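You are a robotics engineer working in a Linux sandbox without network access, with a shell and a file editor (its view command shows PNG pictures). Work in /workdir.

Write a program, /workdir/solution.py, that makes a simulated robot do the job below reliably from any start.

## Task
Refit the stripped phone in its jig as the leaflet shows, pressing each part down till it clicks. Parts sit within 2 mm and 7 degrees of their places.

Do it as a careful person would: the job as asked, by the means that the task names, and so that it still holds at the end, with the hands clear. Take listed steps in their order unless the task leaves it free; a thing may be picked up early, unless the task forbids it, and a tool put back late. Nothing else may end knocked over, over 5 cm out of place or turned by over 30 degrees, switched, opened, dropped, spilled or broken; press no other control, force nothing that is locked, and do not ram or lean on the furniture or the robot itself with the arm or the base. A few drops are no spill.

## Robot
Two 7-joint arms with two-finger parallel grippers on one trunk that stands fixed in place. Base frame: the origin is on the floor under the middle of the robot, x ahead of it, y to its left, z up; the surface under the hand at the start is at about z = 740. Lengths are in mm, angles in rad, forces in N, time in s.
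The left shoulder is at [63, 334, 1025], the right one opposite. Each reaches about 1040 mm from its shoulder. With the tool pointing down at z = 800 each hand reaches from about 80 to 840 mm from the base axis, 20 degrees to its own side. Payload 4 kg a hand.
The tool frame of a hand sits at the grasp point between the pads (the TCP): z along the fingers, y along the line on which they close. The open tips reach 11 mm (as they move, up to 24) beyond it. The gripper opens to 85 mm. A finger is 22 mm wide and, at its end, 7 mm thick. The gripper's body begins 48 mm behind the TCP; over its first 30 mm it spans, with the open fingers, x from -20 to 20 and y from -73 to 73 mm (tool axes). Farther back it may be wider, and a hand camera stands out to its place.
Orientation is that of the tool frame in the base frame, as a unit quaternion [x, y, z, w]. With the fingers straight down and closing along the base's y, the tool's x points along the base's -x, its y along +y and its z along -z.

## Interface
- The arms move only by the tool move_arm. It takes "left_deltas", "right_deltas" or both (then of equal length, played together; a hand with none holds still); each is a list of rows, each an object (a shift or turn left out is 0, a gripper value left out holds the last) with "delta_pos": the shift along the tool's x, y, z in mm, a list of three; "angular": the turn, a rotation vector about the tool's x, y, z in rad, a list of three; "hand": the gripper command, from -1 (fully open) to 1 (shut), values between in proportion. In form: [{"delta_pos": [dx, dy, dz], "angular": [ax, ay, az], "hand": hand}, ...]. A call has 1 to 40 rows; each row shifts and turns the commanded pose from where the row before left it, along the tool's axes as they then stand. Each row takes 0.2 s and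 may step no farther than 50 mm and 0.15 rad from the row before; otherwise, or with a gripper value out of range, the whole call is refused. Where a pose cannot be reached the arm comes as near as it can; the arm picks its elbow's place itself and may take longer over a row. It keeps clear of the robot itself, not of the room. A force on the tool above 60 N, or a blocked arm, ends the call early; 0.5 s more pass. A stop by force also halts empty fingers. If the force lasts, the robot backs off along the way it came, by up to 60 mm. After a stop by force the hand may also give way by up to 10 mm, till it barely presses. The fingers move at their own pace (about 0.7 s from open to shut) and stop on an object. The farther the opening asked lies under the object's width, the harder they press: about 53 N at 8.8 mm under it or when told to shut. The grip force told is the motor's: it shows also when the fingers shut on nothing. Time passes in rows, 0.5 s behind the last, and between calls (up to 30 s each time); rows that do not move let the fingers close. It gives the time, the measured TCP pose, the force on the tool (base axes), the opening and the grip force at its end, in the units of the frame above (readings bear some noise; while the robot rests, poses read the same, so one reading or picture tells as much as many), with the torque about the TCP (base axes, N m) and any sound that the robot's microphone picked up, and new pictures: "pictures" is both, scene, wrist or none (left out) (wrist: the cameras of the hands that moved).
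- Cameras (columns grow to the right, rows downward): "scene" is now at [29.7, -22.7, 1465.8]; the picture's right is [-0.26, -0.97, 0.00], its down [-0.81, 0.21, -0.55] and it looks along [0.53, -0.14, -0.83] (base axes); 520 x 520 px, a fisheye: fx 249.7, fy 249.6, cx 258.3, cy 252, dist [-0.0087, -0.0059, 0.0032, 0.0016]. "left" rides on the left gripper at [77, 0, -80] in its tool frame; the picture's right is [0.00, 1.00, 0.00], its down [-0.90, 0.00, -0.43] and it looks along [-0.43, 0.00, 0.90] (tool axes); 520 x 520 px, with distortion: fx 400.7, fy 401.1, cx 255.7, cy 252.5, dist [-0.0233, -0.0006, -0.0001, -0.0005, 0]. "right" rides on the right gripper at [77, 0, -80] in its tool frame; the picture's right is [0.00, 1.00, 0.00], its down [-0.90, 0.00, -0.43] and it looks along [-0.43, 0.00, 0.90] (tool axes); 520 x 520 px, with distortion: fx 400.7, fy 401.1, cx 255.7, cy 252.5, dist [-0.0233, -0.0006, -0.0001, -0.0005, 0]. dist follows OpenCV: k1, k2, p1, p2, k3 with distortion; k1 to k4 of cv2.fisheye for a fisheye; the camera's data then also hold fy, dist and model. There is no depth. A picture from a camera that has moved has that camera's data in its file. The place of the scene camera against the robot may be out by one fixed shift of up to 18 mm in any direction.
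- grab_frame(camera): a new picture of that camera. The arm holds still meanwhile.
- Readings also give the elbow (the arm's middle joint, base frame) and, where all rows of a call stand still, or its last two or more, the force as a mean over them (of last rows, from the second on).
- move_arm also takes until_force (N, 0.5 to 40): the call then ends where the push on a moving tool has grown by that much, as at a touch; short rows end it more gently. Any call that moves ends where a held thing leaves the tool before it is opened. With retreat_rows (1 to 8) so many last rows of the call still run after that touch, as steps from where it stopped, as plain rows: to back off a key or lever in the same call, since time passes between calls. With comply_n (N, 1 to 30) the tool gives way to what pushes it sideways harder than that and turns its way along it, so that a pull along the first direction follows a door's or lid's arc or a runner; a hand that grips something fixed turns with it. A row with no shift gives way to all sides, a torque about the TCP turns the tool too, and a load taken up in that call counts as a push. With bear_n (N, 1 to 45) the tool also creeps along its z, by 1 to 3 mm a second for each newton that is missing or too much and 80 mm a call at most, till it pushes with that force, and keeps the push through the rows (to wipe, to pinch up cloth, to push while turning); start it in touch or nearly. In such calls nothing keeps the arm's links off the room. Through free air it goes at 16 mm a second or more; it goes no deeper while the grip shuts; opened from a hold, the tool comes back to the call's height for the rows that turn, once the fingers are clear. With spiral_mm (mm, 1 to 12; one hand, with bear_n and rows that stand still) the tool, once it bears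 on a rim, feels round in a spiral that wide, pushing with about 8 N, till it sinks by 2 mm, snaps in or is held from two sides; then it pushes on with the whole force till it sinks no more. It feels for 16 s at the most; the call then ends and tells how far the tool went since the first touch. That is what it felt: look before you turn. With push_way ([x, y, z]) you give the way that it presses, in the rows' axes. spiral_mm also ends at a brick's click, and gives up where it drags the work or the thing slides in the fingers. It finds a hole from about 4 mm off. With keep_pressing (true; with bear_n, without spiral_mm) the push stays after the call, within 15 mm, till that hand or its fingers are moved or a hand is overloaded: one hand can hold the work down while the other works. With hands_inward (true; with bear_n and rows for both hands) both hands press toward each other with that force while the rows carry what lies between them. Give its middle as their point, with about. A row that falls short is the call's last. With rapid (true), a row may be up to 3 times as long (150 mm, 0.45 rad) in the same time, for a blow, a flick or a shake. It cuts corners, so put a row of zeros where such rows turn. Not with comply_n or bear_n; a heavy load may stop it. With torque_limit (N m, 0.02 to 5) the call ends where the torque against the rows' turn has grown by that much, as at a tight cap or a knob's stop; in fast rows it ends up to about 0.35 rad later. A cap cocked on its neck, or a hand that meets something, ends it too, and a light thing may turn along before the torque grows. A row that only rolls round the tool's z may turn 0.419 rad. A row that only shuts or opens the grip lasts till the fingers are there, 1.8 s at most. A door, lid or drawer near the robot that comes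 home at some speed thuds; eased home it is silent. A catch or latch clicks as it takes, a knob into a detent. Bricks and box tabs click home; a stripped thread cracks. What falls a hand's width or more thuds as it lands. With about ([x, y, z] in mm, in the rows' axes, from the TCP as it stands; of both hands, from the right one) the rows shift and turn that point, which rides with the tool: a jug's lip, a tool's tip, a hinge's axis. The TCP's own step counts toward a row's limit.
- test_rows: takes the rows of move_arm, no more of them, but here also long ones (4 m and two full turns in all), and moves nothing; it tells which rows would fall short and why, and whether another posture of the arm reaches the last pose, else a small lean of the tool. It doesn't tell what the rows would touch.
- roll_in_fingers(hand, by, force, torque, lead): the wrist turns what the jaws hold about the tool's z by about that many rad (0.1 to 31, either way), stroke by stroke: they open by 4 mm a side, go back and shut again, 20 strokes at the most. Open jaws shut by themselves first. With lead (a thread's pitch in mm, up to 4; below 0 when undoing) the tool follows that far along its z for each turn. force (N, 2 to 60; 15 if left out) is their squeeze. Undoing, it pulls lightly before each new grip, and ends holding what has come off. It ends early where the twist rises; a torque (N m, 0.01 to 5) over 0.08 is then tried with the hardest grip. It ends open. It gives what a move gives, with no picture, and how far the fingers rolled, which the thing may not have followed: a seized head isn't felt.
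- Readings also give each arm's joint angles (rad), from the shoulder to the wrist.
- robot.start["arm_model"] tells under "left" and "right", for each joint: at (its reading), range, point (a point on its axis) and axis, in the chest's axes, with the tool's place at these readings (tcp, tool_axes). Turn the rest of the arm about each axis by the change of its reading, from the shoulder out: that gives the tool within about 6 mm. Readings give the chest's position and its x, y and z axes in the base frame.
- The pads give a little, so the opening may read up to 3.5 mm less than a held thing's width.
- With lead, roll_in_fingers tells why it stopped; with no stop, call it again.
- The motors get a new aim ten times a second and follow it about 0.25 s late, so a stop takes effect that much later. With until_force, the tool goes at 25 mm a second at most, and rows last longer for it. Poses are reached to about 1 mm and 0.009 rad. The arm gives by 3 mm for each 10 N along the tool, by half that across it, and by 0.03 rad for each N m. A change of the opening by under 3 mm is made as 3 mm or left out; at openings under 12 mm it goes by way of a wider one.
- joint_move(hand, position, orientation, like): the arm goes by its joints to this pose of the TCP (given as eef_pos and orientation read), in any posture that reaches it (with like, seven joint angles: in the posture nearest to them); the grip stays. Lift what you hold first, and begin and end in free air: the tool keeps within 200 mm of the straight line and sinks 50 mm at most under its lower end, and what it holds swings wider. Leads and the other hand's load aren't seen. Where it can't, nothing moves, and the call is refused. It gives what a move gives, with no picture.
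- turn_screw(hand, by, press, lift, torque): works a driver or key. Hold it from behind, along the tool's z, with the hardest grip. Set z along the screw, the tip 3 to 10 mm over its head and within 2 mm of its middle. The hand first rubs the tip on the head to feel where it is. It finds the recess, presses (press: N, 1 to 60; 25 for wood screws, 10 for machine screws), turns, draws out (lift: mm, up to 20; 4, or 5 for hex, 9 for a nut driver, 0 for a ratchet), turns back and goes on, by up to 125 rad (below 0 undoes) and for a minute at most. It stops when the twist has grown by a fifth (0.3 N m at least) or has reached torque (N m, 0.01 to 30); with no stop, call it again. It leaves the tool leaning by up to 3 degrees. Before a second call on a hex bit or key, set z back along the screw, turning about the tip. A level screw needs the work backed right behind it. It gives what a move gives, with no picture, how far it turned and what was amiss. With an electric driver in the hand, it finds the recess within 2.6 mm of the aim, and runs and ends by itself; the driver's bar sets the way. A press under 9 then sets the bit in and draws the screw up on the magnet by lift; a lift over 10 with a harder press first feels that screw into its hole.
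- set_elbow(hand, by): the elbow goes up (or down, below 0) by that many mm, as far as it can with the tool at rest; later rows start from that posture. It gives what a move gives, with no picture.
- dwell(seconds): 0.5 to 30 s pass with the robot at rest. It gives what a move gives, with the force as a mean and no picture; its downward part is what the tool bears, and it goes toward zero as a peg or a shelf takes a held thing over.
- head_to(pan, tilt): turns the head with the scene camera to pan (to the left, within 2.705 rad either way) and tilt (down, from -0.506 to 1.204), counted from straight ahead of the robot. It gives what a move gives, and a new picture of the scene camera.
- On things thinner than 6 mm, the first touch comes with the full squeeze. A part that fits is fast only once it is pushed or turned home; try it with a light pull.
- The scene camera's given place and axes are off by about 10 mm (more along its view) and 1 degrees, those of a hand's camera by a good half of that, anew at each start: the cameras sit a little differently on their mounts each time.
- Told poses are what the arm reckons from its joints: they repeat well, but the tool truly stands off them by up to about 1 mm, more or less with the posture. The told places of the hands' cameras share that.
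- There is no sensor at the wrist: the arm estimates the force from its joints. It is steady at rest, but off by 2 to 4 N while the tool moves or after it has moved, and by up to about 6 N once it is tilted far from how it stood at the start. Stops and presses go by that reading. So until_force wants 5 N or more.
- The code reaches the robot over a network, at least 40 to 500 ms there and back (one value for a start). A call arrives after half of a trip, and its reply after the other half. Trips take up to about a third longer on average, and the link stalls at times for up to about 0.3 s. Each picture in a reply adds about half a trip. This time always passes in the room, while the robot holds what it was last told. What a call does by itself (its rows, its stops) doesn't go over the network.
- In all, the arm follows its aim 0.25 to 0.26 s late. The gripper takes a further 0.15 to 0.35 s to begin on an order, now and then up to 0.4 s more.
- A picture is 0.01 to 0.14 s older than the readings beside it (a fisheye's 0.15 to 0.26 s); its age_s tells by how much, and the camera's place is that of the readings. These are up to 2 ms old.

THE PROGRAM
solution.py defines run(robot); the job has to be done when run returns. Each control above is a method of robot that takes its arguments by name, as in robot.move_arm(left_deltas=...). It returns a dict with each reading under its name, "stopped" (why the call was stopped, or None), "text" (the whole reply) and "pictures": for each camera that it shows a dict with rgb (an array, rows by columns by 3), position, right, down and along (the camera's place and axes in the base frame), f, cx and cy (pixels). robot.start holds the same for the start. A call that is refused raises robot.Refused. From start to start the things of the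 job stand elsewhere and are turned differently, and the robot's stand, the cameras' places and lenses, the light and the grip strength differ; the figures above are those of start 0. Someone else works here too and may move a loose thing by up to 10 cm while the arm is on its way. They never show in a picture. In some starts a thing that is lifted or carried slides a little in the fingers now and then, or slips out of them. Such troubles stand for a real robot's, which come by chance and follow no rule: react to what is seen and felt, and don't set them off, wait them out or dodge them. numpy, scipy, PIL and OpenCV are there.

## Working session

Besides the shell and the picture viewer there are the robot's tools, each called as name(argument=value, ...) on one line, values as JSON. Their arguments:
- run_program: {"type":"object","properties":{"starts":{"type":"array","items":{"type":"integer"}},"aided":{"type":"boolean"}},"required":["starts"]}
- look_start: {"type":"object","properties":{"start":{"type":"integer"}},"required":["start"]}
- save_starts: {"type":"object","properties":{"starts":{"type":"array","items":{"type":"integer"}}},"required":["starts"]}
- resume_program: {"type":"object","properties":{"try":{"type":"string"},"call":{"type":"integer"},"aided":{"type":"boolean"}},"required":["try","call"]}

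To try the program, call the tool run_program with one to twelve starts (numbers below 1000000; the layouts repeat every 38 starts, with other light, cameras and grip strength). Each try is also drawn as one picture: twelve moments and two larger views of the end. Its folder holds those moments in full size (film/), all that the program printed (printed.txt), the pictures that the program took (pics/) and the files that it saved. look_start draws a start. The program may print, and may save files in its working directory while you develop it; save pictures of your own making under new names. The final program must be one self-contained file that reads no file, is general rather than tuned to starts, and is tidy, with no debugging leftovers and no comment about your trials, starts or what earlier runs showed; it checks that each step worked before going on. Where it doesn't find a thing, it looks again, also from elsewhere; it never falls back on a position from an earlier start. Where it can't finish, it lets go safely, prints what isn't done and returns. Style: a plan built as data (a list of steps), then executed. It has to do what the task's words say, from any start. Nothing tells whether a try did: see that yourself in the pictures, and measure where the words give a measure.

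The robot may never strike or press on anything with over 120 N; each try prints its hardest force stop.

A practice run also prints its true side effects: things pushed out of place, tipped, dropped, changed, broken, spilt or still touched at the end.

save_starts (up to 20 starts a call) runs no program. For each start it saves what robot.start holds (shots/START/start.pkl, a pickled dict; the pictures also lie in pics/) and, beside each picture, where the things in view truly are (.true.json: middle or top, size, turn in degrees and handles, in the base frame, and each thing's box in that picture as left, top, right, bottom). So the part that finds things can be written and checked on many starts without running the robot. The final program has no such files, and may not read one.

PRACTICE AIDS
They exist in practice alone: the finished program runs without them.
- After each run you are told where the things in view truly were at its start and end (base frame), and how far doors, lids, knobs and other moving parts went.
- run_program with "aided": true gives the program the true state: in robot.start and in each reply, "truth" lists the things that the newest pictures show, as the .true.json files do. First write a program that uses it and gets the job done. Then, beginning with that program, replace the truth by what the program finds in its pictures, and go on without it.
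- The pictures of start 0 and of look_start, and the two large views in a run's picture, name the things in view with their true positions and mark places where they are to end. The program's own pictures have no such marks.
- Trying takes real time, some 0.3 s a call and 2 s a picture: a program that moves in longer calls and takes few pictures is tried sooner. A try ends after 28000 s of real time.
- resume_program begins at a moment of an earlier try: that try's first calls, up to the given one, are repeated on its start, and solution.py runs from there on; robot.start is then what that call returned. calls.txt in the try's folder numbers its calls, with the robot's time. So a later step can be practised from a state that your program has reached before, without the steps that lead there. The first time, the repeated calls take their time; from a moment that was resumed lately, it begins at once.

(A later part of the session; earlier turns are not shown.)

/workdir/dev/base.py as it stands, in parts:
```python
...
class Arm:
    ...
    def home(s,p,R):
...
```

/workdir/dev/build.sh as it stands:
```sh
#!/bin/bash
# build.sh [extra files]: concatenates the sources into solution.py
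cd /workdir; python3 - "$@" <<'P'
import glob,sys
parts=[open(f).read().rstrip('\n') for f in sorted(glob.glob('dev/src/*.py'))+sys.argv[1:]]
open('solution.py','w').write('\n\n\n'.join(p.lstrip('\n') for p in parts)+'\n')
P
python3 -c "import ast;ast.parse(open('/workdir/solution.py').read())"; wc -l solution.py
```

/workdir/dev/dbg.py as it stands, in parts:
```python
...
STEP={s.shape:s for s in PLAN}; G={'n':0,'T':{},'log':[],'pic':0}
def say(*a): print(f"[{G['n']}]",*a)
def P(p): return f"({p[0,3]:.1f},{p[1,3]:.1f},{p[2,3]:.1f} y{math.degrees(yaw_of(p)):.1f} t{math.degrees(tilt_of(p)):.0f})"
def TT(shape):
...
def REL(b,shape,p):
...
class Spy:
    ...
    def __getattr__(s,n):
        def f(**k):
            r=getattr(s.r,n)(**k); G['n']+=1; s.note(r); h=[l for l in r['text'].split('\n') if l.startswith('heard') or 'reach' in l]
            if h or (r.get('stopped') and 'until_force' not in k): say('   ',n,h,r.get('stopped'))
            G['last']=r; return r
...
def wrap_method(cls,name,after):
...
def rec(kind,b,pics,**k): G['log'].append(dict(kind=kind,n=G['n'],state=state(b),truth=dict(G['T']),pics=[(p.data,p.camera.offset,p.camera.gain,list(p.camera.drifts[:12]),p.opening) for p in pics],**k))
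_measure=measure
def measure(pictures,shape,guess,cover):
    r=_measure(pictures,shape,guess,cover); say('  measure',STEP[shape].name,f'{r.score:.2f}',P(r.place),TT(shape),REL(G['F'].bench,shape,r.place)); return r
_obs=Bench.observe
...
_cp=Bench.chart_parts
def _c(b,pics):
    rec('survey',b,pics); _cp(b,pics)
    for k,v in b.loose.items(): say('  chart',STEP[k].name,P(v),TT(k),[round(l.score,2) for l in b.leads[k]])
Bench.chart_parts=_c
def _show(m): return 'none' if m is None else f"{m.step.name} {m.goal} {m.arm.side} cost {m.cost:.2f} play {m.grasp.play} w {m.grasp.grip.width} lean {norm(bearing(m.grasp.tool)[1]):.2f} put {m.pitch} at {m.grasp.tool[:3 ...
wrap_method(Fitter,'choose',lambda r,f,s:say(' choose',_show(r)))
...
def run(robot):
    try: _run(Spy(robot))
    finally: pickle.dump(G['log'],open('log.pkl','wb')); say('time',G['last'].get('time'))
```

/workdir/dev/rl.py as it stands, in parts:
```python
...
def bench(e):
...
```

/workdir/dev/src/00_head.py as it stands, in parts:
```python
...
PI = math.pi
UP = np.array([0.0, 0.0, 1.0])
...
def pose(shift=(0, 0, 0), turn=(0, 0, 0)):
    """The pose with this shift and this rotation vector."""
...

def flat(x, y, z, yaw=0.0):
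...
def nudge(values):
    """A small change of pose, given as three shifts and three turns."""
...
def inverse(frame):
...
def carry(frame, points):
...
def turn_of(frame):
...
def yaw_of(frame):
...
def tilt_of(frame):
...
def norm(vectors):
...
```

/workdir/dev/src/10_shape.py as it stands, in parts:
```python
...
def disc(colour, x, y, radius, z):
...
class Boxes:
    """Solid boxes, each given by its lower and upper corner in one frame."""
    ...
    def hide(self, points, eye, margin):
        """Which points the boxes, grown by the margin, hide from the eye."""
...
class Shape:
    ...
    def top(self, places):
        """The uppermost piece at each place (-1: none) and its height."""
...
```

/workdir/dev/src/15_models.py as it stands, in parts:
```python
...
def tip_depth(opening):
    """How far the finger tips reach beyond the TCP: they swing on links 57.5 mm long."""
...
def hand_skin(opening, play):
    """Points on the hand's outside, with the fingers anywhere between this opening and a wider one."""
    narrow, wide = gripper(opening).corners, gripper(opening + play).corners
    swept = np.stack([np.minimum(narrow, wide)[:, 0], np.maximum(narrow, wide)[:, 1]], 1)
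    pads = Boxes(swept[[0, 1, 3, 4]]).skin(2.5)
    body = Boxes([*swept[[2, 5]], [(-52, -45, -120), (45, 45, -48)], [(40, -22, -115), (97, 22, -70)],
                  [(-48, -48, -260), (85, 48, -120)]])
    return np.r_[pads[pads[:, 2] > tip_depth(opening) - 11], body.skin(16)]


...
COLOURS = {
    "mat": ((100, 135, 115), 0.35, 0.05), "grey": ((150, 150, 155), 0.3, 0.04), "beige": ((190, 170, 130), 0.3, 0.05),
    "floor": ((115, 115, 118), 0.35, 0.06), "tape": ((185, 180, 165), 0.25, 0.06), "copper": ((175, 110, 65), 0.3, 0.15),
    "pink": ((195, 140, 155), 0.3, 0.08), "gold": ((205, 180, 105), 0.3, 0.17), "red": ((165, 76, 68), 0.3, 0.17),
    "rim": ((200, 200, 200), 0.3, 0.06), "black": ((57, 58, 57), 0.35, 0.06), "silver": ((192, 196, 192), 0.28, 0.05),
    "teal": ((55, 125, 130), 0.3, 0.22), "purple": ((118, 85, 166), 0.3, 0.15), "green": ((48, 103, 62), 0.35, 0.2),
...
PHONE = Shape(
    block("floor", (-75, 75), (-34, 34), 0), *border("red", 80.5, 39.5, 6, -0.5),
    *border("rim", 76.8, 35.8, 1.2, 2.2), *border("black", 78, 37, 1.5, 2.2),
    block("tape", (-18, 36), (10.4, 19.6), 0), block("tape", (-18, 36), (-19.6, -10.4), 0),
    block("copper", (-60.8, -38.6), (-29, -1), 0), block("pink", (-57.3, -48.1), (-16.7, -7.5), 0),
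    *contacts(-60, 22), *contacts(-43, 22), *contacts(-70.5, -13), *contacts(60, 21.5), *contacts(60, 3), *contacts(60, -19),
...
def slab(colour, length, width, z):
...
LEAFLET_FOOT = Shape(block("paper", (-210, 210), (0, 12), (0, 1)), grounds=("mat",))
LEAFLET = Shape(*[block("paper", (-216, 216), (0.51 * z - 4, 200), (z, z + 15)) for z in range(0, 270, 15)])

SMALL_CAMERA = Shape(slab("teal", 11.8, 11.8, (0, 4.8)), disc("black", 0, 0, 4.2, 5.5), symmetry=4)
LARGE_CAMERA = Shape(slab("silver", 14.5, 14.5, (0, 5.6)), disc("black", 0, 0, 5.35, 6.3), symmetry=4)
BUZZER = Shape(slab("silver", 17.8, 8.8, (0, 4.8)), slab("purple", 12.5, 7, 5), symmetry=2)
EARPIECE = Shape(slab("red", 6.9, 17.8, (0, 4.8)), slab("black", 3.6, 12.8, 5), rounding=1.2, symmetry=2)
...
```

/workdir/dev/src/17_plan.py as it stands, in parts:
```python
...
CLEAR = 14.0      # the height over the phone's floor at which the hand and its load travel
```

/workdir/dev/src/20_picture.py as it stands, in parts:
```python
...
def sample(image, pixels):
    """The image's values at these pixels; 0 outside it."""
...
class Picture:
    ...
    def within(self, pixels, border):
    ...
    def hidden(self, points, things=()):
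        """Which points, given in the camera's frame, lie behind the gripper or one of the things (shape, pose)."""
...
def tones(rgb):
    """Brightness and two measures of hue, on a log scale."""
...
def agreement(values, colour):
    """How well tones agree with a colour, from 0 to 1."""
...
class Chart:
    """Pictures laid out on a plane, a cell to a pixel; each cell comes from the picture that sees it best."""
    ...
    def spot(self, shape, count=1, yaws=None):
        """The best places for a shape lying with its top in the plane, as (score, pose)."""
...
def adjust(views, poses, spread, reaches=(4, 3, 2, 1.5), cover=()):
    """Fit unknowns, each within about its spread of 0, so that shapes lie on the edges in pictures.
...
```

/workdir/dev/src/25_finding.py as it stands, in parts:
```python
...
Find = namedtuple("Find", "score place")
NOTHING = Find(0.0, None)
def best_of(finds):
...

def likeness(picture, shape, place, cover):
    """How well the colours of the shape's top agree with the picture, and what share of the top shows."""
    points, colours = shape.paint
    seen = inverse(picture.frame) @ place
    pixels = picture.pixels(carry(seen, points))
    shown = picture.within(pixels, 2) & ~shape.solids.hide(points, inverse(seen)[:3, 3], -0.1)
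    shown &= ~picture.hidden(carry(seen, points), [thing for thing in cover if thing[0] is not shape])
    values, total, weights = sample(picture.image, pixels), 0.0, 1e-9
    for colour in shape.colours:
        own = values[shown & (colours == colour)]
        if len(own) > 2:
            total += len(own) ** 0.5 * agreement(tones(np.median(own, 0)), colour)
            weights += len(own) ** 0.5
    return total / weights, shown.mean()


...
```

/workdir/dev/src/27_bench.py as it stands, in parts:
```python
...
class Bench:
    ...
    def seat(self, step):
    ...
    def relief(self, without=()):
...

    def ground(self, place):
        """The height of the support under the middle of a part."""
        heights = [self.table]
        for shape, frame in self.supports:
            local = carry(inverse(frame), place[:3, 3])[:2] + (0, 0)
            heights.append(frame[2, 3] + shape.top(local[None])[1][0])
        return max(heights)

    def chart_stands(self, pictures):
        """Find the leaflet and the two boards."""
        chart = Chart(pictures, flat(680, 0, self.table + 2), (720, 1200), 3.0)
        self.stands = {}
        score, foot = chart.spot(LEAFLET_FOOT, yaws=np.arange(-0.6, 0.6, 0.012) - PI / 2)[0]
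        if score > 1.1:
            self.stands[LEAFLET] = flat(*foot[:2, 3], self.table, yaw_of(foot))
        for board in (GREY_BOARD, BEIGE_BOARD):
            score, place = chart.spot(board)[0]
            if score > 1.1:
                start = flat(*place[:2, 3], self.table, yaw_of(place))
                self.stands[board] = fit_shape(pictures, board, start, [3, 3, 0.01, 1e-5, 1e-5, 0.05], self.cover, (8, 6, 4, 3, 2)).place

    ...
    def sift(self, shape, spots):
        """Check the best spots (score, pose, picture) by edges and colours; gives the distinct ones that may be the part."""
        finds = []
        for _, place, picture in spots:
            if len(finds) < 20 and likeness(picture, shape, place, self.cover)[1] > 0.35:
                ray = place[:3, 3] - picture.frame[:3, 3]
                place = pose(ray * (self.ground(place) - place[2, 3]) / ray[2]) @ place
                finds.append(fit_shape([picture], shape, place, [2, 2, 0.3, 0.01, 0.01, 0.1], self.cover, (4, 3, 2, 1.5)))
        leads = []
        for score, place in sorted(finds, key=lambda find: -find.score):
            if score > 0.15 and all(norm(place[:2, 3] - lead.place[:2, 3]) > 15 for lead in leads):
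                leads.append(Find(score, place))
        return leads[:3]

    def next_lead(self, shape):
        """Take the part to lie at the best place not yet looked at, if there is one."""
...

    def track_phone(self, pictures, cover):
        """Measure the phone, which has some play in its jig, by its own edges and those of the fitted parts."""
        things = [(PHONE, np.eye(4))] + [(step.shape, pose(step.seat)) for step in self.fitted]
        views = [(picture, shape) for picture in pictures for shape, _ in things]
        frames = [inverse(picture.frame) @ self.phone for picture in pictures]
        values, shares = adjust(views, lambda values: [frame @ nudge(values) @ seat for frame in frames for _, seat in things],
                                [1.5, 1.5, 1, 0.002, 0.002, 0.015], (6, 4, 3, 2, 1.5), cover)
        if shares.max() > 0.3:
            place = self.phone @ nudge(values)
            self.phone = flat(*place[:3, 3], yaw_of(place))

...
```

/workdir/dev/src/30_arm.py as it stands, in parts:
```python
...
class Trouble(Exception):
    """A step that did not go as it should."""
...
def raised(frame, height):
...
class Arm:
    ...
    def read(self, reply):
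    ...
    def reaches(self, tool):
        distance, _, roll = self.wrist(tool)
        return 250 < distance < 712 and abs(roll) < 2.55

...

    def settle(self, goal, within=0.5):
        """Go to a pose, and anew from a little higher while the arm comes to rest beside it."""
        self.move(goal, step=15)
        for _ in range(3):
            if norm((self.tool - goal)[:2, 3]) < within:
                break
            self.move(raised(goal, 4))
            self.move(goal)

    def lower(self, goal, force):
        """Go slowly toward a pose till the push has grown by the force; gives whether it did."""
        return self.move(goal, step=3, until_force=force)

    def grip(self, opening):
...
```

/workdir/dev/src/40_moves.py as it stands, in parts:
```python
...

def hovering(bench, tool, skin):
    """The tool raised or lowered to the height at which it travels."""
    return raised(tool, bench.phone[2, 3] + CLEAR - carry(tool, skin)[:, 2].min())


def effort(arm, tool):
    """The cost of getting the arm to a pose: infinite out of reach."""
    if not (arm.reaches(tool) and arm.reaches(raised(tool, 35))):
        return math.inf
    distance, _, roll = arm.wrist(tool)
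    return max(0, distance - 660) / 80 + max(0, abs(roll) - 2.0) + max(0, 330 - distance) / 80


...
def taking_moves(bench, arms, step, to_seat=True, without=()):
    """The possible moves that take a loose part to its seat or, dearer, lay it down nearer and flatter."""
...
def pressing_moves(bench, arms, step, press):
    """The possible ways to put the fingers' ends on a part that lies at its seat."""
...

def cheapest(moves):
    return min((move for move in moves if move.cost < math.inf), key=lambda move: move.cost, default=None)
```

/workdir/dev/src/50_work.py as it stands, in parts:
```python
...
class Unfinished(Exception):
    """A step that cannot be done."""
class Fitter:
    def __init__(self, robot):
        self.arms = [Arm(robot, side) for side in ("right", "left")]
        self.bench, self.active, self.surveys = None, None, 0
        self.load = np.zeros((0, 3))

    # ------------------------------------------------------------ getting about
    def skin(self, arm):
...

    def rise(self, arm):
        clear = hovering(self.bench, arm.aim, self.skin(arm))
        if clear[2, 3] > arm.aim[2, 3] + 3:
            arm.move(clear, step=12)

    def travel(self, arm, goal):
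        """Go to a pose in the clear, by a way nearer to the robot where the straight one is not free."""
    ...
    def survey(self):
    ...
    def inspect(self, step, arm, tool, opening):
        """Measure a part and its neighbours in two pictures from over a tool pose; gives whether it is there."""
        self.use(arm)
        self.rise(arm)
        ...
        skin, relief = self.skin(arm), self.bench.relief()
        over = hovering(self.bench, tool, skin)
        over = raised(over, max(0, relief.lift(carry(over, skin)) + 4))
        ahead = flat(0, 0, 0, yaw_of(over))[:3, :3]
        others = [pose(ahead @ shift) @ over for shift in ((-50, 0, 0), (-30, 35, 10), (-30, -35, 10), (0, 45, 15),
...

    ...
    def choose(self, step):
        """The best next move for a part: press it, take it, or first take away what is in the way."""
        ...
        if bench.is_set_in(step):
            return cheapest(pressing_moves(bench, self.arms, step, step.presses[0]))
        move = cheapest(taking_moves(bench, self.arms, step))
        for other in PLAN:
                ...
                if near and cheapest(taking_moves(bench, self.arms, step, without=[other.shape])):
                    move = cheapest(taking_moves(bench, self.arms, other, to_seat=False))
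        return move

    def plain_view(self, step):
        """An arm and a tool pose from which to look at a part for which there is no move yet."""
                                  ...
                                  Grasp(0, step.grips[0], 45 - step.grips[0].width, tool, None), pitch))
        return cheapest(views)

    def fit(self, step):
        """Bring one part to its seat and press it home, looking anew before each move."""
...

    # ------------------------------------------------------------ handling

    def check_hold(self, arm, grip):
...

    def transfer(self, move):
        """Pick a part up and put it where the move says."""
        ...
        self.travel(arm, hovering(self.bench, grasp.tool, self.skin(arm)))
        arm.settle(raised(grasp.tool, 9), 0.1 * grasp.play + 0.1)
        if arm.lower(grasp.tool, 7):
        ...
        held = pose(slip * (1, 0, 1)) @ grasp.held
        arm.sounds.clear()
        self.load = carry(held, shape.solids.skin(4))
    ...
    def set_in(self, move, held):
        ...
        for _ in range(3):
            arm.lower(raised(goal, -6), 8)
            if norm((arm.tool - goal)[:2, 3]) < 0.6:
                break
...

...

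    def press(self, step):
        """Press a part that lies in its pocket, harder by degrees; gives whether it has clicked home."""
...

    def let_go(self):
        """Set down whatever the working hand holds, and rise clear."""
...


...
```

```bash
cd /workdir; python3 - <<'E'
p='dev/src/15_models.py'; s=open(p).read()
s=s.replace('''    body = Boxes([*swept[[2, 5]], [(-52, -45, -120), (45, 45, -48)], [(40, -22, -115), (97, 22, -70)],
                  [(-48, -48, -260), (85, 48, -120)]])''','''    body = Boxes([*swept[[2, 5]], [(-20, -68, -80), (20, 68, -48)], [(-52, -45, -120), (45, 45, -48)],
                  [(40, -22, -115), (97, 22, -70)], [(-48, -48, -260), (85, 48, -120)]])''')
s=s.replace('''(0.51 * z - 4, 200), (z, z + 15)) for z in range(0, 270, 15)])''','''(0.51 * z, 200), (z, z + 6)) for z in range(0, 270, 6)])''').replace("(-216, 216)","(-213, 213)")
s=s.replace('slab("purple", 12.5, 7, 5)','slab("purple", 12.3, 6.8, 4.9)').replace('slab("teal", 11.8, 11.8, (0, 4.8)), disc("black", 0, 0, 4.2, 5.5)','slab("teal", 11.7, 11.7, (0, 4.8)), disc("black", 0, 0, 4.35, 5.3)')
open(p,'w').write(s)

p='dev/src/25_finding.py'; s=open(p).read()
s=s[:s.index('def likeness')]+'''def likeness(picture, shape, place, cover, shade=0.0):
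    """How well the colours of the shape's top agree with the picture, and what share of the top shows.

    All colours together may be darker by the shade, or lighter by half of it."""
    points, colours = shape.paint
    seen = inverse(picture.frame) @ place
    pixels = picture.pixels(carry(seen, points))
    shown = picture.within(pixels, 2) & ~shape.solids.hide(points, inverse(seen)[:3, 3], -0.1)
    shown &= ~picture.hidden(carry(seen, points), [thing for thing in cover if thing[0] is not shape])
    values = sample(picture.image, pixels)
    areas = {colour: values[shown & (colours == colour)] for colour in shape.colours}
    found = {colour: tones(np.median(area, 0)) for colour, area in areas.items() if len(area) > 2}
    if not found:
        return 0.0, 0.0
    weights = [len(areas[colour]) ** 0.5 for colour in found]
    light = np.average([tone[0] - tones(COLOURS[colour][0])[0] for colour, tone in found.items()], weights=weights)
    light = (np.clip(light, -shade, shade / 2), 0, 0)
    return np.average([agreement(tone - light, colour) for colour, tone in found.items()], weights=weights), shown.mean()


def fit_shape(pictures, shape, start, spread, cover, shade=0.4, reaches=(7, 5, 3.5, 2, 1.5)):
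    """Fit a shape to pictures from a rough pose, and score the fit from 0 to 1."""
    frames = [inverse(picture.frame) for picture in pictures]
    values, shares = adjust([(picture, shape) for picture in pictures],
                            lambda values: [frame @ start @ nudge(values) for frame in frames], spread, reaches, cover)
    place = start @ nudge(values)
    colour, shown = np.array([likeness(picture, shape, place, cover, shade) for picture in pictures]).T
    edges = (shares * shown).sum() / (shown.sum() + 1e-9)
    return Find(edges * colour.max() ** 0.5 * min(1.0, shown.max() + 0.3), place)


def measure(pictures, shape, guess, cover, rests):
    """Find a part near a guess in close pictures, however it lies; rests(pose) tells where it can lie."""
    middle = carry(guess, (0, 0, shape.height / 2))
    size, cell = shape.size.max() + 50, max(0.6, shape.size.max() / 45)

    def starts(model, leans, rises=(0,)):
        spots = []
        for lean, rise, picture in product(leans, rises, pictures):
            plane = pose(middle + rise * UP, (*lean, 0)) @ pose(UP * (model.face - model.height / 2))
            spots += Chart([picture], plane, (size, size), cell).spot(model)
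        return [place for _, place in sorted(spots, key=lambda spot: -spot[0])[:8]]

    def fit(model, places, loose, own=np.eye(4)):
        finds = [fit_shape(pictures, model, place, [2, 2, 4, loose, loose, 0.1], cover) for place in places]
        return best_of(Find(score, place @ own) for score, place in finds if rests(place @ own))

    level = flat(*(middle - UP * shape.height / 2), yaw_of(guess))
    best = fit(shape, [level] + starts(shape, [(0, 0)]), 1e-3)
    if best.score < 0.55:
        best = best_of([best, fit(shape, starts(shape, [(0, 0)], (-6, 6)), 1e-3)])
    askew = fit(shape, [level if best is NOTHING else best.place] + [guess] * (0.07 < tilt_of(guess) < 1.1), 0.15)
    if best.score < 0.55 or askew.score > best.score + 0.05:
        leans = [tilt * np.array([math.cos(way), math.sin(way)]) for tilt in (0.3, 0.7) for way in np.arange(8) * PI / 4]
        askew = best_of([askew, fit(shape, starts(shape, leans), 0.15)])
        if askew.score > best.score + 0.05 and tilt_of(askew.place) > 0.07:
            best = askew
    if best.score < 0.4:
        for model, own in shape.tumbled:
            score, place = fit(model, starts(model, [(0, 0)]), 1e-3, own)
            best = best_of([best, Find(score - 0.1, place)])
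    return best
'''
open(p,'w').write(s)

p='dev/src/27_bench.py'; s=open(p).read()
a=s.index('    def ground(self'); b=s.index('    def chart_stands')
s=s[:a]+'''    def levels(self, shape, place):
        """How far a part's lowest point stands over each of the surfaces under it, the highest surface first."""
        points = carry(place, shape.solids.skin(4))
        heights = np.full(len(points), self.table)
        for support, frame in self.supports + [(step.shape, self.seat(step)) for step in self.fitted]:
            if support is not LEAFLET:
                heights = np.maximum(heights, frame[2, 3] + support.top(carry(inverse(frame), points)[:, :2])[1])
        return np.unique(points[:, 2].min() - heights)

    def rests(self, shape, place):
        """Whether a part in this pose neither floats nor is sunk into what lies under it."""
        levels = self.levels(shape, place)
        return levels[0] < 4 and levels[-1] > -3

'''+s[b:]
s=s.replace('''1e-5, 1e-5, 0.05], self.cover, (8, 6, 4, 3, 2)).place''','''1e-5, 1e-5, 0.05], self.cover).place''')
s=s.replace('''                place = pose(ray * (self.ground(place) - place[2, 3]) / ray[2]) @ place
                finds.append(fit_shape([picture], shape, place, [2, 2, 0.3, 0.01, 0.01, 0.1], self.cover, (4, 3, 2, 1.5)))''','''                place = pose(-ray * self.levels(shape, place)[0] / ray[2]) @ place
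                finds.append(fit_shape([picture], shape, place, [2, 2, 0.3, 1e-3, 1e-3, 0.1], self.cover, 0, (4, 3, 2, 1.5)))''')
a=s.index('    def track_phone'); 
s=s[:a]+'''    def track_phone(self, picture, cover):
        """The phone's pose, by its own edges and those of the fitted parts: it has some play in its jig."""
        things = [(PHONE, np.eye(4))] + [(step.shape, pose(step.seat)) for step in self.fitted]
        frame = inverse(picture.frame) @ self.phone
        values, shares = adjust([(picture, shape) for shape, _ in things],
                                lambda values: [frame @ nudge(values) @ seat for _, seat in things],
                                [1.5, 1.5, 0.3, 1e-6, 1e-6, 0.015], (6, 4, 3, 2, 1.5), cover)
        return self.phone @ nudge(values) if shares.max() > 0.3 else self.phone

    def over_phone(self, place):
        return (abs(carry(inverse(self.phone), place[:3, 3])[:2]) < (80, 40)).all()

    def observe(self, shape, pictures):
        """Measure a loose part and its neighbours in close pictures; gives whether the part is there."""
        guess = self.loose[shape]
        if self.over_phone(guess):
            self.phone = self.track_phone(pictures[-1], self.cover)
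            for picture in pictures[:-1]:
                picture.told = self.phone @ inverse(self.track_phone(picture, self.cover)) @ picture.told
        score, place = measure(pictures, shape, guess, self.cover, lambda place: self.rests(shape, place))
        if score < 0.35:
            return False
        height = min(self.levels(shape, place), key=abs)
        if tilt_of(place) < 0.07 and abs(height) < 2.5 and not self.over_phone(place):
            level = flat(*place[:2, 3], place[2, 3] - 0.7 * height, yaw_of(place))
            place = fit_shape(pictures, shape, level, [1, 1, 1e-3, 1e-6, 1e-6, 0.05], self.cover, reaches=(3, 2, 1.5)).place
        self.loose[shape] = place
        for other, where in list(self.loose.items()):
            if other is not shape and norm((where - place)[:2, 3]) < other.size.max() / 2 + 50:
                score, where = fit_shape(pictures, other, where, [2, 2, 0.3, 1e-3, 1e-3, 0.05], self.cover)
                if score > 0.4:
                    self.loose[other] = where
        return True

    def observe_held(self, shape, held, picture):
        """Measure how a part sits in the fingers, and the phone under it; gives the part's pose in the tool."""
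        tool = picture.frame @ picture.camera.fingers
        expected, size = tool @ held, shape.size.max() + 24
        chart = Chart([picture], expected @ pose(shape.face * UP), (size, size), max(0.5, size / 100))
        score, place = best_of(fit_shape([picture], shape, start, [1, 1, 0.03, 0.01, 0.01, 0.05], self.cover, 1.2)
                               for start in (expected, chart.spot(shape, yaws=[0.0])[0][1]))
        if score < 0.25:
            raise Trouble("the part does not sit in the fingers as it should")
        self.phone = self.track_phone(picture, self.cover + [(shape, place)])
        return inverse(tool) @ place
'''
open(p,'w').write(s)

p='dev/src/30_arm.py'; s=open(p).read()
s=s.replace("return 250 < distance < 712 and abs(roll) < 2.55","return 250 < distance < 718 and abs(roll) < 2.8")
a=s.index('    def settle'); b=s.index('    def lower')
s=s[:a]+'''    def settle(self, goal, within=(0.5, 0.5, 1.5)):
        """Go to a pose, and anew from a little higher while the arm comes to rest too far from it."""
        for attempt in range(4):
            if attempt or norm((self.aim - goal)[:3, 3]) < 3:
                self.move(raised(goal, 4))
            self.move(goal, step=15)
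            if (abs(self.tool - goal)[:3, 3] < within).all():
                break

'''+s[b:]
open(p,'w').write(s)

p='dev/src/40_moves.py'; s=open(p).read()
s=s.replace('''def cheapest(moves):
    return min((move for move in moves if move.cost < math.inf), key=lambda move: move.cost, default=None)
''','''def alike(one, other):
    """Whether two moves put the same arm to the same part in about the same posture."""
    change = inverse(one.grasp.tool) @ other.grasp.tool
    return one.step is other.step and one.arm is other.arm and norm(change[:3, 3]) < 25 and norm(turn_of(change)) < 0.3


def cheapest(moves, failures=()):
    """The best of the moves; those like one that has failed count as dearer."""
    moves = sorted((move for move in moves if move.cost < math.inf), key=lambda move: move.cost)
    return min(moves, key=lambda move: move.cost + 1.5 * sum(alike(move, failed) for failed in failures), default=None)
''')
s=s.replace("max(0, abs(roll) - 2.0) +","3 * max(0, abs(roll) - 2.1) ** 2 +")
open(p,'w').write(s)

p='dev/src/50_work.py'; s=open(p).read()
s=s.replace("self.load = np.zeros((0, 3))\n","self.load, self.failures = np.zeros((0, 3)), []\n",1)
s=s.replace('''        clear = hovering(self.bench, arm.aim, self.skin(arm))
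        if clear[2, 3] > arm.aim[2, 3] + 3:
            arm.move(clear, step=12)
''','''        clear = self.over(arm, arm.aim)
        if clear[2, 3] > arm.aim[2, 3] + 2:
            arm.move(clear, step=12)
''')
s=s.replace('''    def rise(self, arm):''','''    def over(self, arm, tool):
        """The tool raised or lowered to the height at which it travels."""
        points = carry(tool, self.skin(arm))
        lift = self.bench.phone[2, 3] + CLEAR - points[:, 2].min()
        return raised(tool, np.clip(self.bench.relief().lift(points) + 4, lift, lift + 20))

    def rise(self, arm):''')
s=s.replace('''        over = hovering(self.bench, tool, skin)
        over = raised(over, max(0, relief.lift(carry(over, skin)) + 4))
''','''        over = self.over(arm, tool)
''')
import re
s=re.sub(r'hovering\((?:self\.)?bench, (.*?), self\.skin\(arm\)\)',r'self.over(arm, \1)',s)
s=s.replace("return cheapest(pressing_moves(bench, self.arms, step, step.presses[0]))","return cheapest(pressing_moves(bench, self.arms, step, step.presses[0]), self.failures)")
s=s.replace("move = cheapest(taking_moves(bench, self.arms, step))","move = cheapest(taking_moves(bench, self.arms, step), self.failures)")
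s=s.replace("other, to_seat=False))","other, to_seat=False), self.failures)")
s=s.replace("        return cheapest(views)","        return cheapest(views, self.failures)")
a=s.index('    def fit(self'); b=s.index('    # ------------------------------------------------------------ handling')
s=s[:a]+'''    def advance(self, step):
        """Look at a part from where the next move begins, and make that move if it still is the best."""
        move = self.choose(step) or self.plain_view(step)
        if move is None:
            self.bench.next_lead(step.shape)
            return
        try:
            if not self.inspect(move.step, move.arm, move.grasp.tool, move.grasp.grip.width + move.grasp.play):
                self.failures.append(move)
                self.bench.next_lead(move.step.shape)
                return
            final = self.choose(step)
            if final is None:
                raise Trouble("there is no way to take it")
            if alike(move, final):
                self.press(final) if final.goal == "press" else self.transfer(final)
        except Trouble as trouble:
            print(f"{move.step.name}: {trouble}")
            self.failures.append(move)
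            self.let_go()

    def fit(self, step):
        """Bring one part to its seat and press it home."""
        searches = 0
        for _ in range(MOST_MOVES):
            if step.shape in self.bench.loose:
                self.advance(step)
            elif searches < MOST_SEARCHES:
                searches += 1
                self.survey()
            if step in self.bench.fitted:
                return
        raise Unfinished(f"the {step.name} could not be " + ("fitted" if step.shape in self.bench.loose else "found"))

'''+s[b:]
a=s.index('        arm.settle(raised(grasp.tool, 9)'); b=s.index('        arm.sounds.clear()')
s=s[:a]+'''        arm.settle(raised(grasp.tool, 8), (0.1 * grasp.play, 0.1 * grasp.play, 2))
        gap = -self.bench.relief(without=[shape]).lift(carry(grasp.tool, hand_skin(grasp.grip.width, grasp.play)))
        higher = 0
        if gap < 2 and arm.lower(raised(grasp.tool, -9), 6):
            higher = arm.tool[2, 3] - grasp.tool[2, 3] + gap + tip_depth(opening) - tip_depth(grasp.grip.width)
            if higher > 2.2:
                raise Trouble("something is in the way of the fingers")
        higher = max(higher, -1.5)
        arm.settle(raised(grasp.tool, higher), (1.2, 1.2, 0.45))
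        arm.grip(grasp.grip.width - 4)
        self.check_hold(arm, grasp.grip)
        miss = (inverse(arm.tool) @ raised(place, higher))[:3, 3] - grasp.held[:3, 3]
        held = pose(miss * (1, 0, 1)) @ grasp.held
'''+s[b:]
s=s.replace('''            arm.lower(raised(goal, -6), 8)
            if norm((arm.tool - goal)[:2, 3]) < 0.6:''','''            arm.lower(raised(goal, -10), 8)
            if norm((arm.tool - goal)[:2, 3]) < 0.9:''')
a=s.index('    def press(self'); b=s.index('    def let_go')
s=s[:a]+'''    def press(self, move):
        """Press a part that lies in its pocket, harder by degrees, till it clicks."""
        step, arm = move.step, move.arm
        for press in step.presses:
            move = cheapest(pressing_moves(self.bench, [arm], step, press))
            if move is None:
                continue
            arm.grip(press.opening)
            self.travel(arm, self.over(arm, move.grasp.tool))
            for force in (20, 30, 40):
                arm.lower(raised(move.grasp.tool, -28), force)
                if arm.sounds[-1:] == ["snap"]:
                    break
            self.rise(arm)
            if arm.sounds[-1:] == ["snap"]:
                del self.bench.loose[step.shape]
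                self.bench.fitted.append(step)
                return
        raise Trouble("it does not click")

'''+s[b:]
open(p,'w').write(s)
p='dev/src/40_moves.py'; s=open(p).read()
a=s.index('def hovering'); b=s.index('def effort'); s=s[:a]+s[b:]; open(p,'w').write(s)
p='dev/src/17_plan.py'; s=open(p).read()
s+='''MOST_MOVES, MOST_SEARCHES = 24, 3     # for one part
'''
open(p,'w').write(s)
p='dev/dbg.py'; s=open(p).read()
s=s.replace('''def measure(pictures,shape,guess,cover):
    r=_measure(pictures,shape,guess,cover); say('  measure',STEP[shape].name,f'{r.score:.2f}',P(r.place),TT(shape),REL(G['F'].bench,shape,r.place)); return r''','''def measure(pictures,shape,guess,cover,rests):
    r=_measure(pictures,shape,guess,cover,rests); say('  measure',STEP[shape].name,f'{r.score:.2f}',*((P(r.place),TT(shape),REL(G['F'].bench,shape,r.place)) if r.place is not None else ())); return r''')
s=s.replace("say('   ',n,h,r.get('stopped'))","say('   ',n,[x[:60] for x in h],'' if 'as much as was asked' in (r.get('stopped') or '') else r.get('stopped'))")
s=s.replace('''    rec('survey',b,pics); _cp(b,pics)
    for k,v in b.loose.items(): say('  chart',STEP[k].name,P(v),TT(k),[round(l.score,2) for l in b.leads[k]])''','''    rec('survey',b,pics); _cp(b,pics)''')
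s=s.replace("def _show(m)","wrap_method(Bench,'sift',lambda r,b,shape,spots:say('  chart',STEP[shape].name,P(r[0].place) if r else None,TT(shape),*[f'{l.score:.2f}' for l in r]))\ndef _show(m)")
s=s.replace("finally: pickle.dump(G['log'],open('log.pkl','wb')); say('time',G['last'].get('time'))","finally: pickle.dump(G['log'],open('log.pkl','wb')); print('END'+' '*3000)")
open(p,'w').write(s)
E
dev/build.sh dev/dbg.py; python3 dev/t_plan.py 0 3 5 7 12 13 14 15 20 21 22 26 30 31 32 33
```

```text
1461 solution.py
0 9s charging board: NONE
3 8s charging board:  seat l 4.8 lean 0.10 p9 | plug guard: NONE
5 8s buzzer:  seat r 2.9 lean 0.10 p5 | main board: NONE
7 9s charging board: NONE
12 9s main board:  seat l 2.5 lean 0.00 p9
13 8s large camera:  seat l 2.7 lean 0.10 p9 | buzzer:  seat r 2.9 lean 0.00 p9 | earpiece: NONE | charging board: ribbon aside r 5.4 lean 0.00 p9
14 8s buzzer:  seat r 2.8 lean 0.10 p9 | plug guard: NONE
15 8s small camera:  aside l 5.4 lean 0.00 p9 | large camera:  seat r 5.1 lean 0.35 p9 | earpiece: NONE | camera clamp:  aside l 5.3 lean 0.00 p9 | charging board:  seat r 2.7 lean 0.00 p9 | ribbon: NONE | plug guard:  seat r 4.8 lean 0.35 p9
20 9s small camera:  seat l 5.1 lean 0.35 p9 | main board: NONE | charging board:  seat r 2.9 lean 0.00 p9
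21 8s charging board:  seat l 2.6 lean 0.00 p9 | battery:  seat r 4.0 lean 0.20 p9 | ribbon: NONE
22 8s small camera:  seat l 3.4 lean 0.10 p9 | charging board: NONE
26 8s charging board: NONE | ribbon:  seat r 2.5 lean 0.10 p9
30 8s small camera:  seat r 5.4 lean 0.35 p9 | main board: NONE | ribbon:  seat r 2.5 lean 0.00 p9
31 8s small camera:  seat l 4.8 lean 0.35 p9 | buzzer: ribbon aside r 6.0 lean 0.00 p9 | main board:  seat l 3.4 lean 0.10 p9 | charging board:  seat r 2.8 lean 0.00 p9 | ribbon:  seat r 2.9 lean 0.00 p9
32 7s small camera:  seat l 5.1 lean 0.35 p9 | main board: NONE | charging board:  seat r 2.7 lean 0.00 p9
33 7s buzzer:  seat l 4.0 lean 0.20 p9 | charging board:  seat r 3.0 lean 0.00 p9 | ribbon: NONE
```

run_program(starts=[36], aided=true)

```text
start 36: the program ran to its end; ended at 643 s after 416 calls; force stops 0; side effects: none; picture: runs/022_start36/film.png
truly, at the start (base frame, mm): large camera middle [664.0, 216.0, 755.0], turned -85.0 degrees; small camera middle [579.0, 146.0, 743.0], turned 36.0 degrees; earpiece middle [709.0, 81.0, 742.0], turned 176.0 degrees; camera clamp middle [596.0, 316.0, 755.0], turned -85.0 degrees; main board middle [421.0, 62.0, 742.0], turned -87.0 degrees; plug guard middle [537.0, 52.0, 743.0], turned 97.0 degrees; buzzer motor middle [517.0, 112.0, 742.0], turned -5.0 degrees; charging board middle [528.0, -57.0, 742.0], turned 135.0 degrees; speaker box middle [476.0, -311.0, 755.0], turned -117.0 degrees; flat battery pack middle [584.0, -259.0, 754.0], turned -117.0 degrees; ribbon link middle [631.0, -316.0, 754.0], turned -117.0 degrees; beige module board middle [555.0, -278.0, 746.0], turned -117.0 degrees; stripped phone middle [626.0, -5.0, 762.0], turned -90.0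 degrees; grey module board middle [605.0, 272.0, 746.0], turned -85.0 degrees
truly, at the end (base frame, mm): large camera middle [648.0, 55.0, 764.0], turned -90.0 degrees; small camera middle [648.0, 38.0, 763.0], turned 0.0 degrees; earpiece middle [613.0, 66.0, 763.0], turned 90.0 degrees; camera clamp middle [648.0, 47.0, 765.0], turned -90.0 degrees; main board middle [611.0, 41.0, 762.0], turned -90.0 degrees; plug guard middle [607.0, 29.0, 764.0], turned 89.0 degrees; flat battery pack middle [626.0, -14.0, 763.0], turned -91.0 degrees; ribbon link middle [607.0, -15.0, 764.0], turned -90.0 degrees; beige module board middle [555.0, -278.0, 746.0], turned -117.0 degrees; grey module board middle [605.0, 272.0, 746.0], turned -85.0 degrees; stripped phone middle [626.0, -5.0, 762.0], turned -90.0 degrees
```

```bash
cd /workdir; grep -v "choose\|^END" runs/022_start36/printed.txt | cut -c1-150 | sed 's/  */ /g'
```

```text
[52] chart ribbon (630.2,-315.5,752.0 y63.1 t0) true(631,-316,752 y-117 t0) 0.76 0.28 0.26
[52] chart battery (584.2,-258.9,751.9 y-116.9 t0) true(584,-259,752 y-117 t0) 0.77 0.25 0.17
[52] chart main board (421.4,61.8,740.1 y-87.1 t0) true(421,62,740 y-87 t0) 0.72 0.23 0.20
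[52] chart camera clamp (595.5,316.3,752.0 y94.4 t0) true(596,316,752 y-85 t0) 0.86 0.17 0.15
[52] chart speaker (476.2,-310.5,752.1 y62.9 t0) true(476,-311,752 y-117 t0) 0.76 0.32 0.31
[52] chart charging board (528.0,-57.3,740.1 y135.2 t0) true(528,-57,740 y135 t0) 0.60 0.21
[52] chart large camera (664.0,216.3,752.0 y4.1 t0) true(664,216,752 y-85 t0) 0.85 0.43 0.31
[52] chart small camera (579.4,145.8,740.1 y34.4 t0) true(579,146,740 y36 t0) 0.68 0.40 0.30
[52] chart earpiece (709.4,80.9,740.1 y-3.8 t0) true(709,81,740 y176 t0) 0.70 0.31 0.30
[52] chart buzzer (516.8,112.5,740.1 y-4.9 t0) true(517,112,740 y-5 t0) 0.75 0.28 0.28
[52] chart plug guard (537.4,52.2,740.1 y96.0 t0) true(537,52,740 y97 t0) 0.91 0.34 0.24
[59] measure small camera 0.63 (578.9,146.0,740.2 y36.0 t0) true(579,146,740 y36 t0) 
[62] lower F6 True miss [-0.25 0.4 7.48] z 763.9 F [-2.2, -1.3, 1.2]
[66] grip 7.8 -> 11.8 18.4N z 764.5
[69] held shift [-0.13 0.11 -0. ] turn [ 0. 0.2 -0.4] phone (625.7,-4.3,759.8 y-90.1 t0) true(648,37,775 y0 t0)
[71] lower F8 True miss [ 0.79 -0.22 9.77] z 785.9 F [-1.7, -1.1, 0.2]
[80] measure small camera 0.50 (648.9,37.4,762.0 y-90.1 t0) true(649,38,761 y0 t0) rel(0.46,0.70,2.24 y-0.0 t0.0)
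[84] move_arm ['heard: snap'] 
[84] lower F20 True miss [-0.01 -0.19 27.51] z 789.9 F [-0.8, -0.7, -0.5]
small camera: clicked home
[91] measure large camera 0.73 (663.9,216.3,751.6 y4.2 t0) true(664,216,752 y-85 t0) 
[94] lower F6 False miss [-0.36 -0.09 0.25] z 768.5 F [-1.2, -0.5, -0.1]
[101] grip 10.5 -> 14.8 22.5N z 777.0
[104] held shift [0.13 0.11 0. ] turn [-0. 0. 0.1] phone (626.0,-4.6,759.7 y-90.1 t0) true(648,55,774 y-90 t0)
[106] lower F8 True miss [ 0.47 -0.25 10.62] z 786.5 F [-2.2, -2.0, 0.5]
[115] measure large camera 0.69 (648.2,55.2,761.3 y0.2 t0) true(649,55,761 y-90 t0) rel(0.15,0.18,1.47 y0.2 t0.0)
[119] move_arm ['heard: snap'] 
[119] lower F20 True miss [-0.55 -0.17 27.3 ] z 790.8 F [-1.5, 0.2, 1.9]
large camera: clicked home
[127] measure buzzer 0.66 (516.6,112.2,738.8 y-5.9 t0) true(517,112,740 y-5 t0) 
[130] lower F6 True miss [0.36 0.36 8.04] z 764.2 F [-1.6, -0.5, 0.8]
[134] grip 4.8 -> 8.9 28.0N z 764.9
[137] held shift [-0.42 0.12 0. ] turn [0. 0.2 0.3] phone (626.1,-5.5,760.2 y-90.2 t0) true(629,-65,774 y-90 t0)
[139] lower F8 True miss [0.35 0.59 9.23] z 786.2 F [-1.3, 0.4, 2.3]
[148] measure buzzer 0.69 (628.9,-65.8,761.2 y89.9 t0) true(629,-66,761 y-90 t0) rel(0.03,0.24,0.88 y0.0 t0.0)
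[152] move_arm ['heard: snap'] 
[152] lower F20 True miss [ 0.4 -0.05 26.66] z 789.2 F [-1.3, -1.8, 1.2]
buzzer: clicked home
[160] measure earpiece 0.68 (709.2,80.7,740.1 y-4.4 t0) true(709,81,740 y176 t0) 
[163] lower F6 True miss [ 0. -0.02 7.61] z 763.9 F [-1.3, -0.8, 1.3]
[167] grip 13.8 -> 18.1 19.6N z 764.3
[170] held shift [-0.72 -0.12 0. ] turn [ 0. 0.1 -0.4] phone (626.0,-4.9,759.7 y-90.2 t0) true(612,64,775 y90 t0)
[172] lower F8 True miss [ 0.15 0.57 10.28] z 786.3 F [-1.6, -1.6, 0.5]
[181] measure earpiece 0.55 (613.0,65.7,762.1 y-90.2 t4) true(613,65,761 y90 t0) rel(0.00,0.07,2.72 y-0.1 t4.2)
[185] move_arm ['heard: snap'] 
[185] lower F20 True miss [-0.1 -0.08 27.5 ] z 789.2 F [-1.6, -0.1, 0.8]
earpiece: clicked home
[192] measure main board 0.66 (420.9,61.9,740.1 y-87.0 t0) true(421,62,740 y-87 t0) 
[195] lower F6 True miss [ 0.03 -0.5 6.53] z 762.0 F [-0.1, -0.4, 1.1]
[199] grip 30.5 -> 34.8 22.5N z 763.3
[202] held shift [-0.63 0.27 -0. ] turn [-0.3 -0.5 0. ] phone (625.9,-4.6,759.4 y-90.2 t0) true(610,41,775 y-90 t0)
[206] lower F8 True miss [ 0.25 -0.09 10.05] z 785.2 F [-1.3, -0.5, 1.9]
[215] measure main board 0.63 (610.9,40.4,760.9 y-90.4 t0) true(611,40,761 y-90 t0) rel(0.49,0.29,1.24 y-0.4 t0.0)
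[220] move_arm ['heard: snap'] 
[220] lower F20 True miss [ 0.32 -0.22 27.28] z 788.6 F [-0.4, -0.6, -0.3]
main board: clicked home
[227] measure camera clamp 0.76 (595.7,316.5,751.4 y94.4 t0) true(596,316,752 y-85 t0) 
[232] grip 13.4 -> 17.8 19.5N z 776.8
[235] held shift [ 0.19 0.13 -0. ] turn [-0.1 -0.4 0.2] phone (625.7,-4.9,759.6 y-90.0 t0) true(648,47,773 y-90 t0)
[237] lower F8 True miss [ 0.25 -0.31 13.09] z 791.0 F [-0.8, -0.9, -0.7]
[246] measure camera clamp 0.76 (647.9,47.7,763.1 y90.0 t0) true(648,47,764 y-90 t0) rel(-0.42,-0.04,1.09 y0.1 t0.0)
[250] move_arm ['heard: snap'] 
[250] lower F20 True miss [ 0.6 -0.26 27.08] z 791.9 F [-1.7, -0.7, 0.6]
camera clamp: clicked home
[258] measure speaker 0.66 (476.3,-311.3,752.0 y63.0 t0) true(476,-311,752 y-117 t0) 
[261] lower F6 False miss [0.18 0.58 0.09] z 768.1 F [-1.0, 0.3, 0.8]
[264] grip 19.8 -> 24.1 19.2N z 777.0
[267] held shift [0.2 0.06 0. ] turn [0. 0.1 0. ] phone (626.7,-5.2,760.1 y-90.1 t0) true(648,-65,773 y-90 t0)
[269] lower F8 True miss [ 0.17 0.23 10.36] z 786.5 F [-2.7, 0.8, 1.8]
[278] measure speaker 0.59 (648.2,-64.9,761.5 y-90.2 t0) true(648,-65,761 y-90 t0) rel(-0.27,0.28,1.21 y-0.0 t0.0)
[282] lower F20 True miss [ 0.49 -0.12 27.58] z 790.9 F [-1.7, -0.3, 1.7]
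[283] move_arm ['heard: snap'] 
[283] lower F30 True miss [-0.01 -0.22 26.18] z 789.5 F [-2.3, -0.5, 3.6]
speaker: clicked home
[290] measure charging board 0.56 (527.9,-57.8,739.2 y135.0 t0) true(528,-57,740 y135 t0) 
[293] lower F6 True miss [0.35 0.38 6.95] z 763.0 F [-1.7, -0.4, 1.7]
[297] grip 21.4 -> 24.8 18.0N z 764.0
[300] held shift [-0.43 0.2 -0. ] turn [ 0.1 -0.3 0.1] phone (626.2,-4.8,760.2 y-90.2 t0) true(608,-66,775 y-90 t0)
[304] lower F8 True miss [-0.04 -0.06 11.88] z 788.8 F [-2.7, 0.2, 0.9]
[313] measure charging board 0.51 (607.5,-64.9,762.9 y-89.9 t9) true(607,-65,761 y-90 t0) rel(0.03,0.28,2.89 y0.2 t9.5)
[317] move_arm ['heard: snap'] 
[317] lower F20 True miss [ 0.47 -0.1 26.83] z 788.5 F [-2.5, -1.6, 1.9]
charging board: clicked home
[324] measure battery 0.54 (584.4,-259.2,751.1 y-117.0 t0) true(584,-259,752 y-117 t0) 
[329] grip 49.6 -> 54.0 20.0N z 773.4
[332] held shift [0.06 0.12 0.01] turn [ 0.1 0.1 -0.1] phone (625.9,-5.0,760.1 y-90.2 t0) true(627,-13,775 y-90 t0)
[334] lower F8 True miss [ 0.55 0.12 10.18] z 783.0 F [-1.1, -0.2, 1.7]
[343] measure battery 0.58 (626.4,-14.3,760.7 y-90.3 t0) true(627,-14,761 y-90 t0) rel(0.22,0.23,0.46 y-0.2 t0.0)
[348] lower F20 True miss [ 0.57 0.44 27.57] z 790.1 F [-2.7, -0.8, 2.0]
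[349] move_arm ['heard: snap'] 
[349] lower F30 True miss [ 0.37 0.24 26.27] z 788.8 F [-3.9, -1.1, 1.7]
battery: clicked home
[356] measure ribbon 0.68 (630.3,-316.5,751.4 y63.0 t0) true(631,-316,752 y-117 t0) 
[359] lower F6 False miss [-0.2 -0.25 0.73] z 768.9 F [-0.9, 0.2, 1.3]
[362] grip 7.8 -> 11.8 19.3N z 777.4
[365] held shift [ 0.2 -0.36 0. ] turn [0.1 0. 0.5] phone (625.9,-4.9,760.1 y-90.1 t0) true(607,-14,775 y-91 t0)
[367] lower F8 True miss [-0.07 0.16 10.25] z 788.7 F [-0.8, 1.0, 3.1]
[376] measure ribbon 0.72 (606.8,-14.6,762.9 y90.0 t0) true(607,-15,763 y-90 t0) rel(-0.41,-0.03,1.16 y0.1 t0.0)
[380] move_arm ['heard: snap'] 
[380] lower F20 True miss [ 0.05 -0.52 26.26] z 789.8 F [-3.2, 0.1, 3.2]
ribbon: clicked home
[387] measure plug guard 0.77 (537.1,52.2,740.0 y96.3 t0) true(537,52,740 y97 t0) 
[390] lower F6 True miss [ 0.3 -0.21 7.55] z 763.8 F [-2.5, 1.1, 1.8]
[394] grip 14.5 -> 18.5 23.2N z 764.1
[397] held shift [-0.51 0.09 -0. ] turn [ 0. 0.1 -0.2] phone (625.8,-4.8,760.3 y-90.2 t0) true(607,29,775 y90 t0)
[399] lower F8 True miss [ 0.16 -0.74 10.49] z 788.9 F [-0.3, 0.9, 2.4]
[408] measure plug guard 0.74 (606.9,30.1,763.3 y-90.7 t0) true(607,30,763 y89 t0) rel(-0.41,0.06,1.13 y-0.5 t0.0)
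[412] move_arm ['heard: snap'] 
[412] lower F20 True miss [-0.06 0.12 26. ] z 790.7 F [-3.1, -1.0, 1.5]
plug guard: clicked home
```

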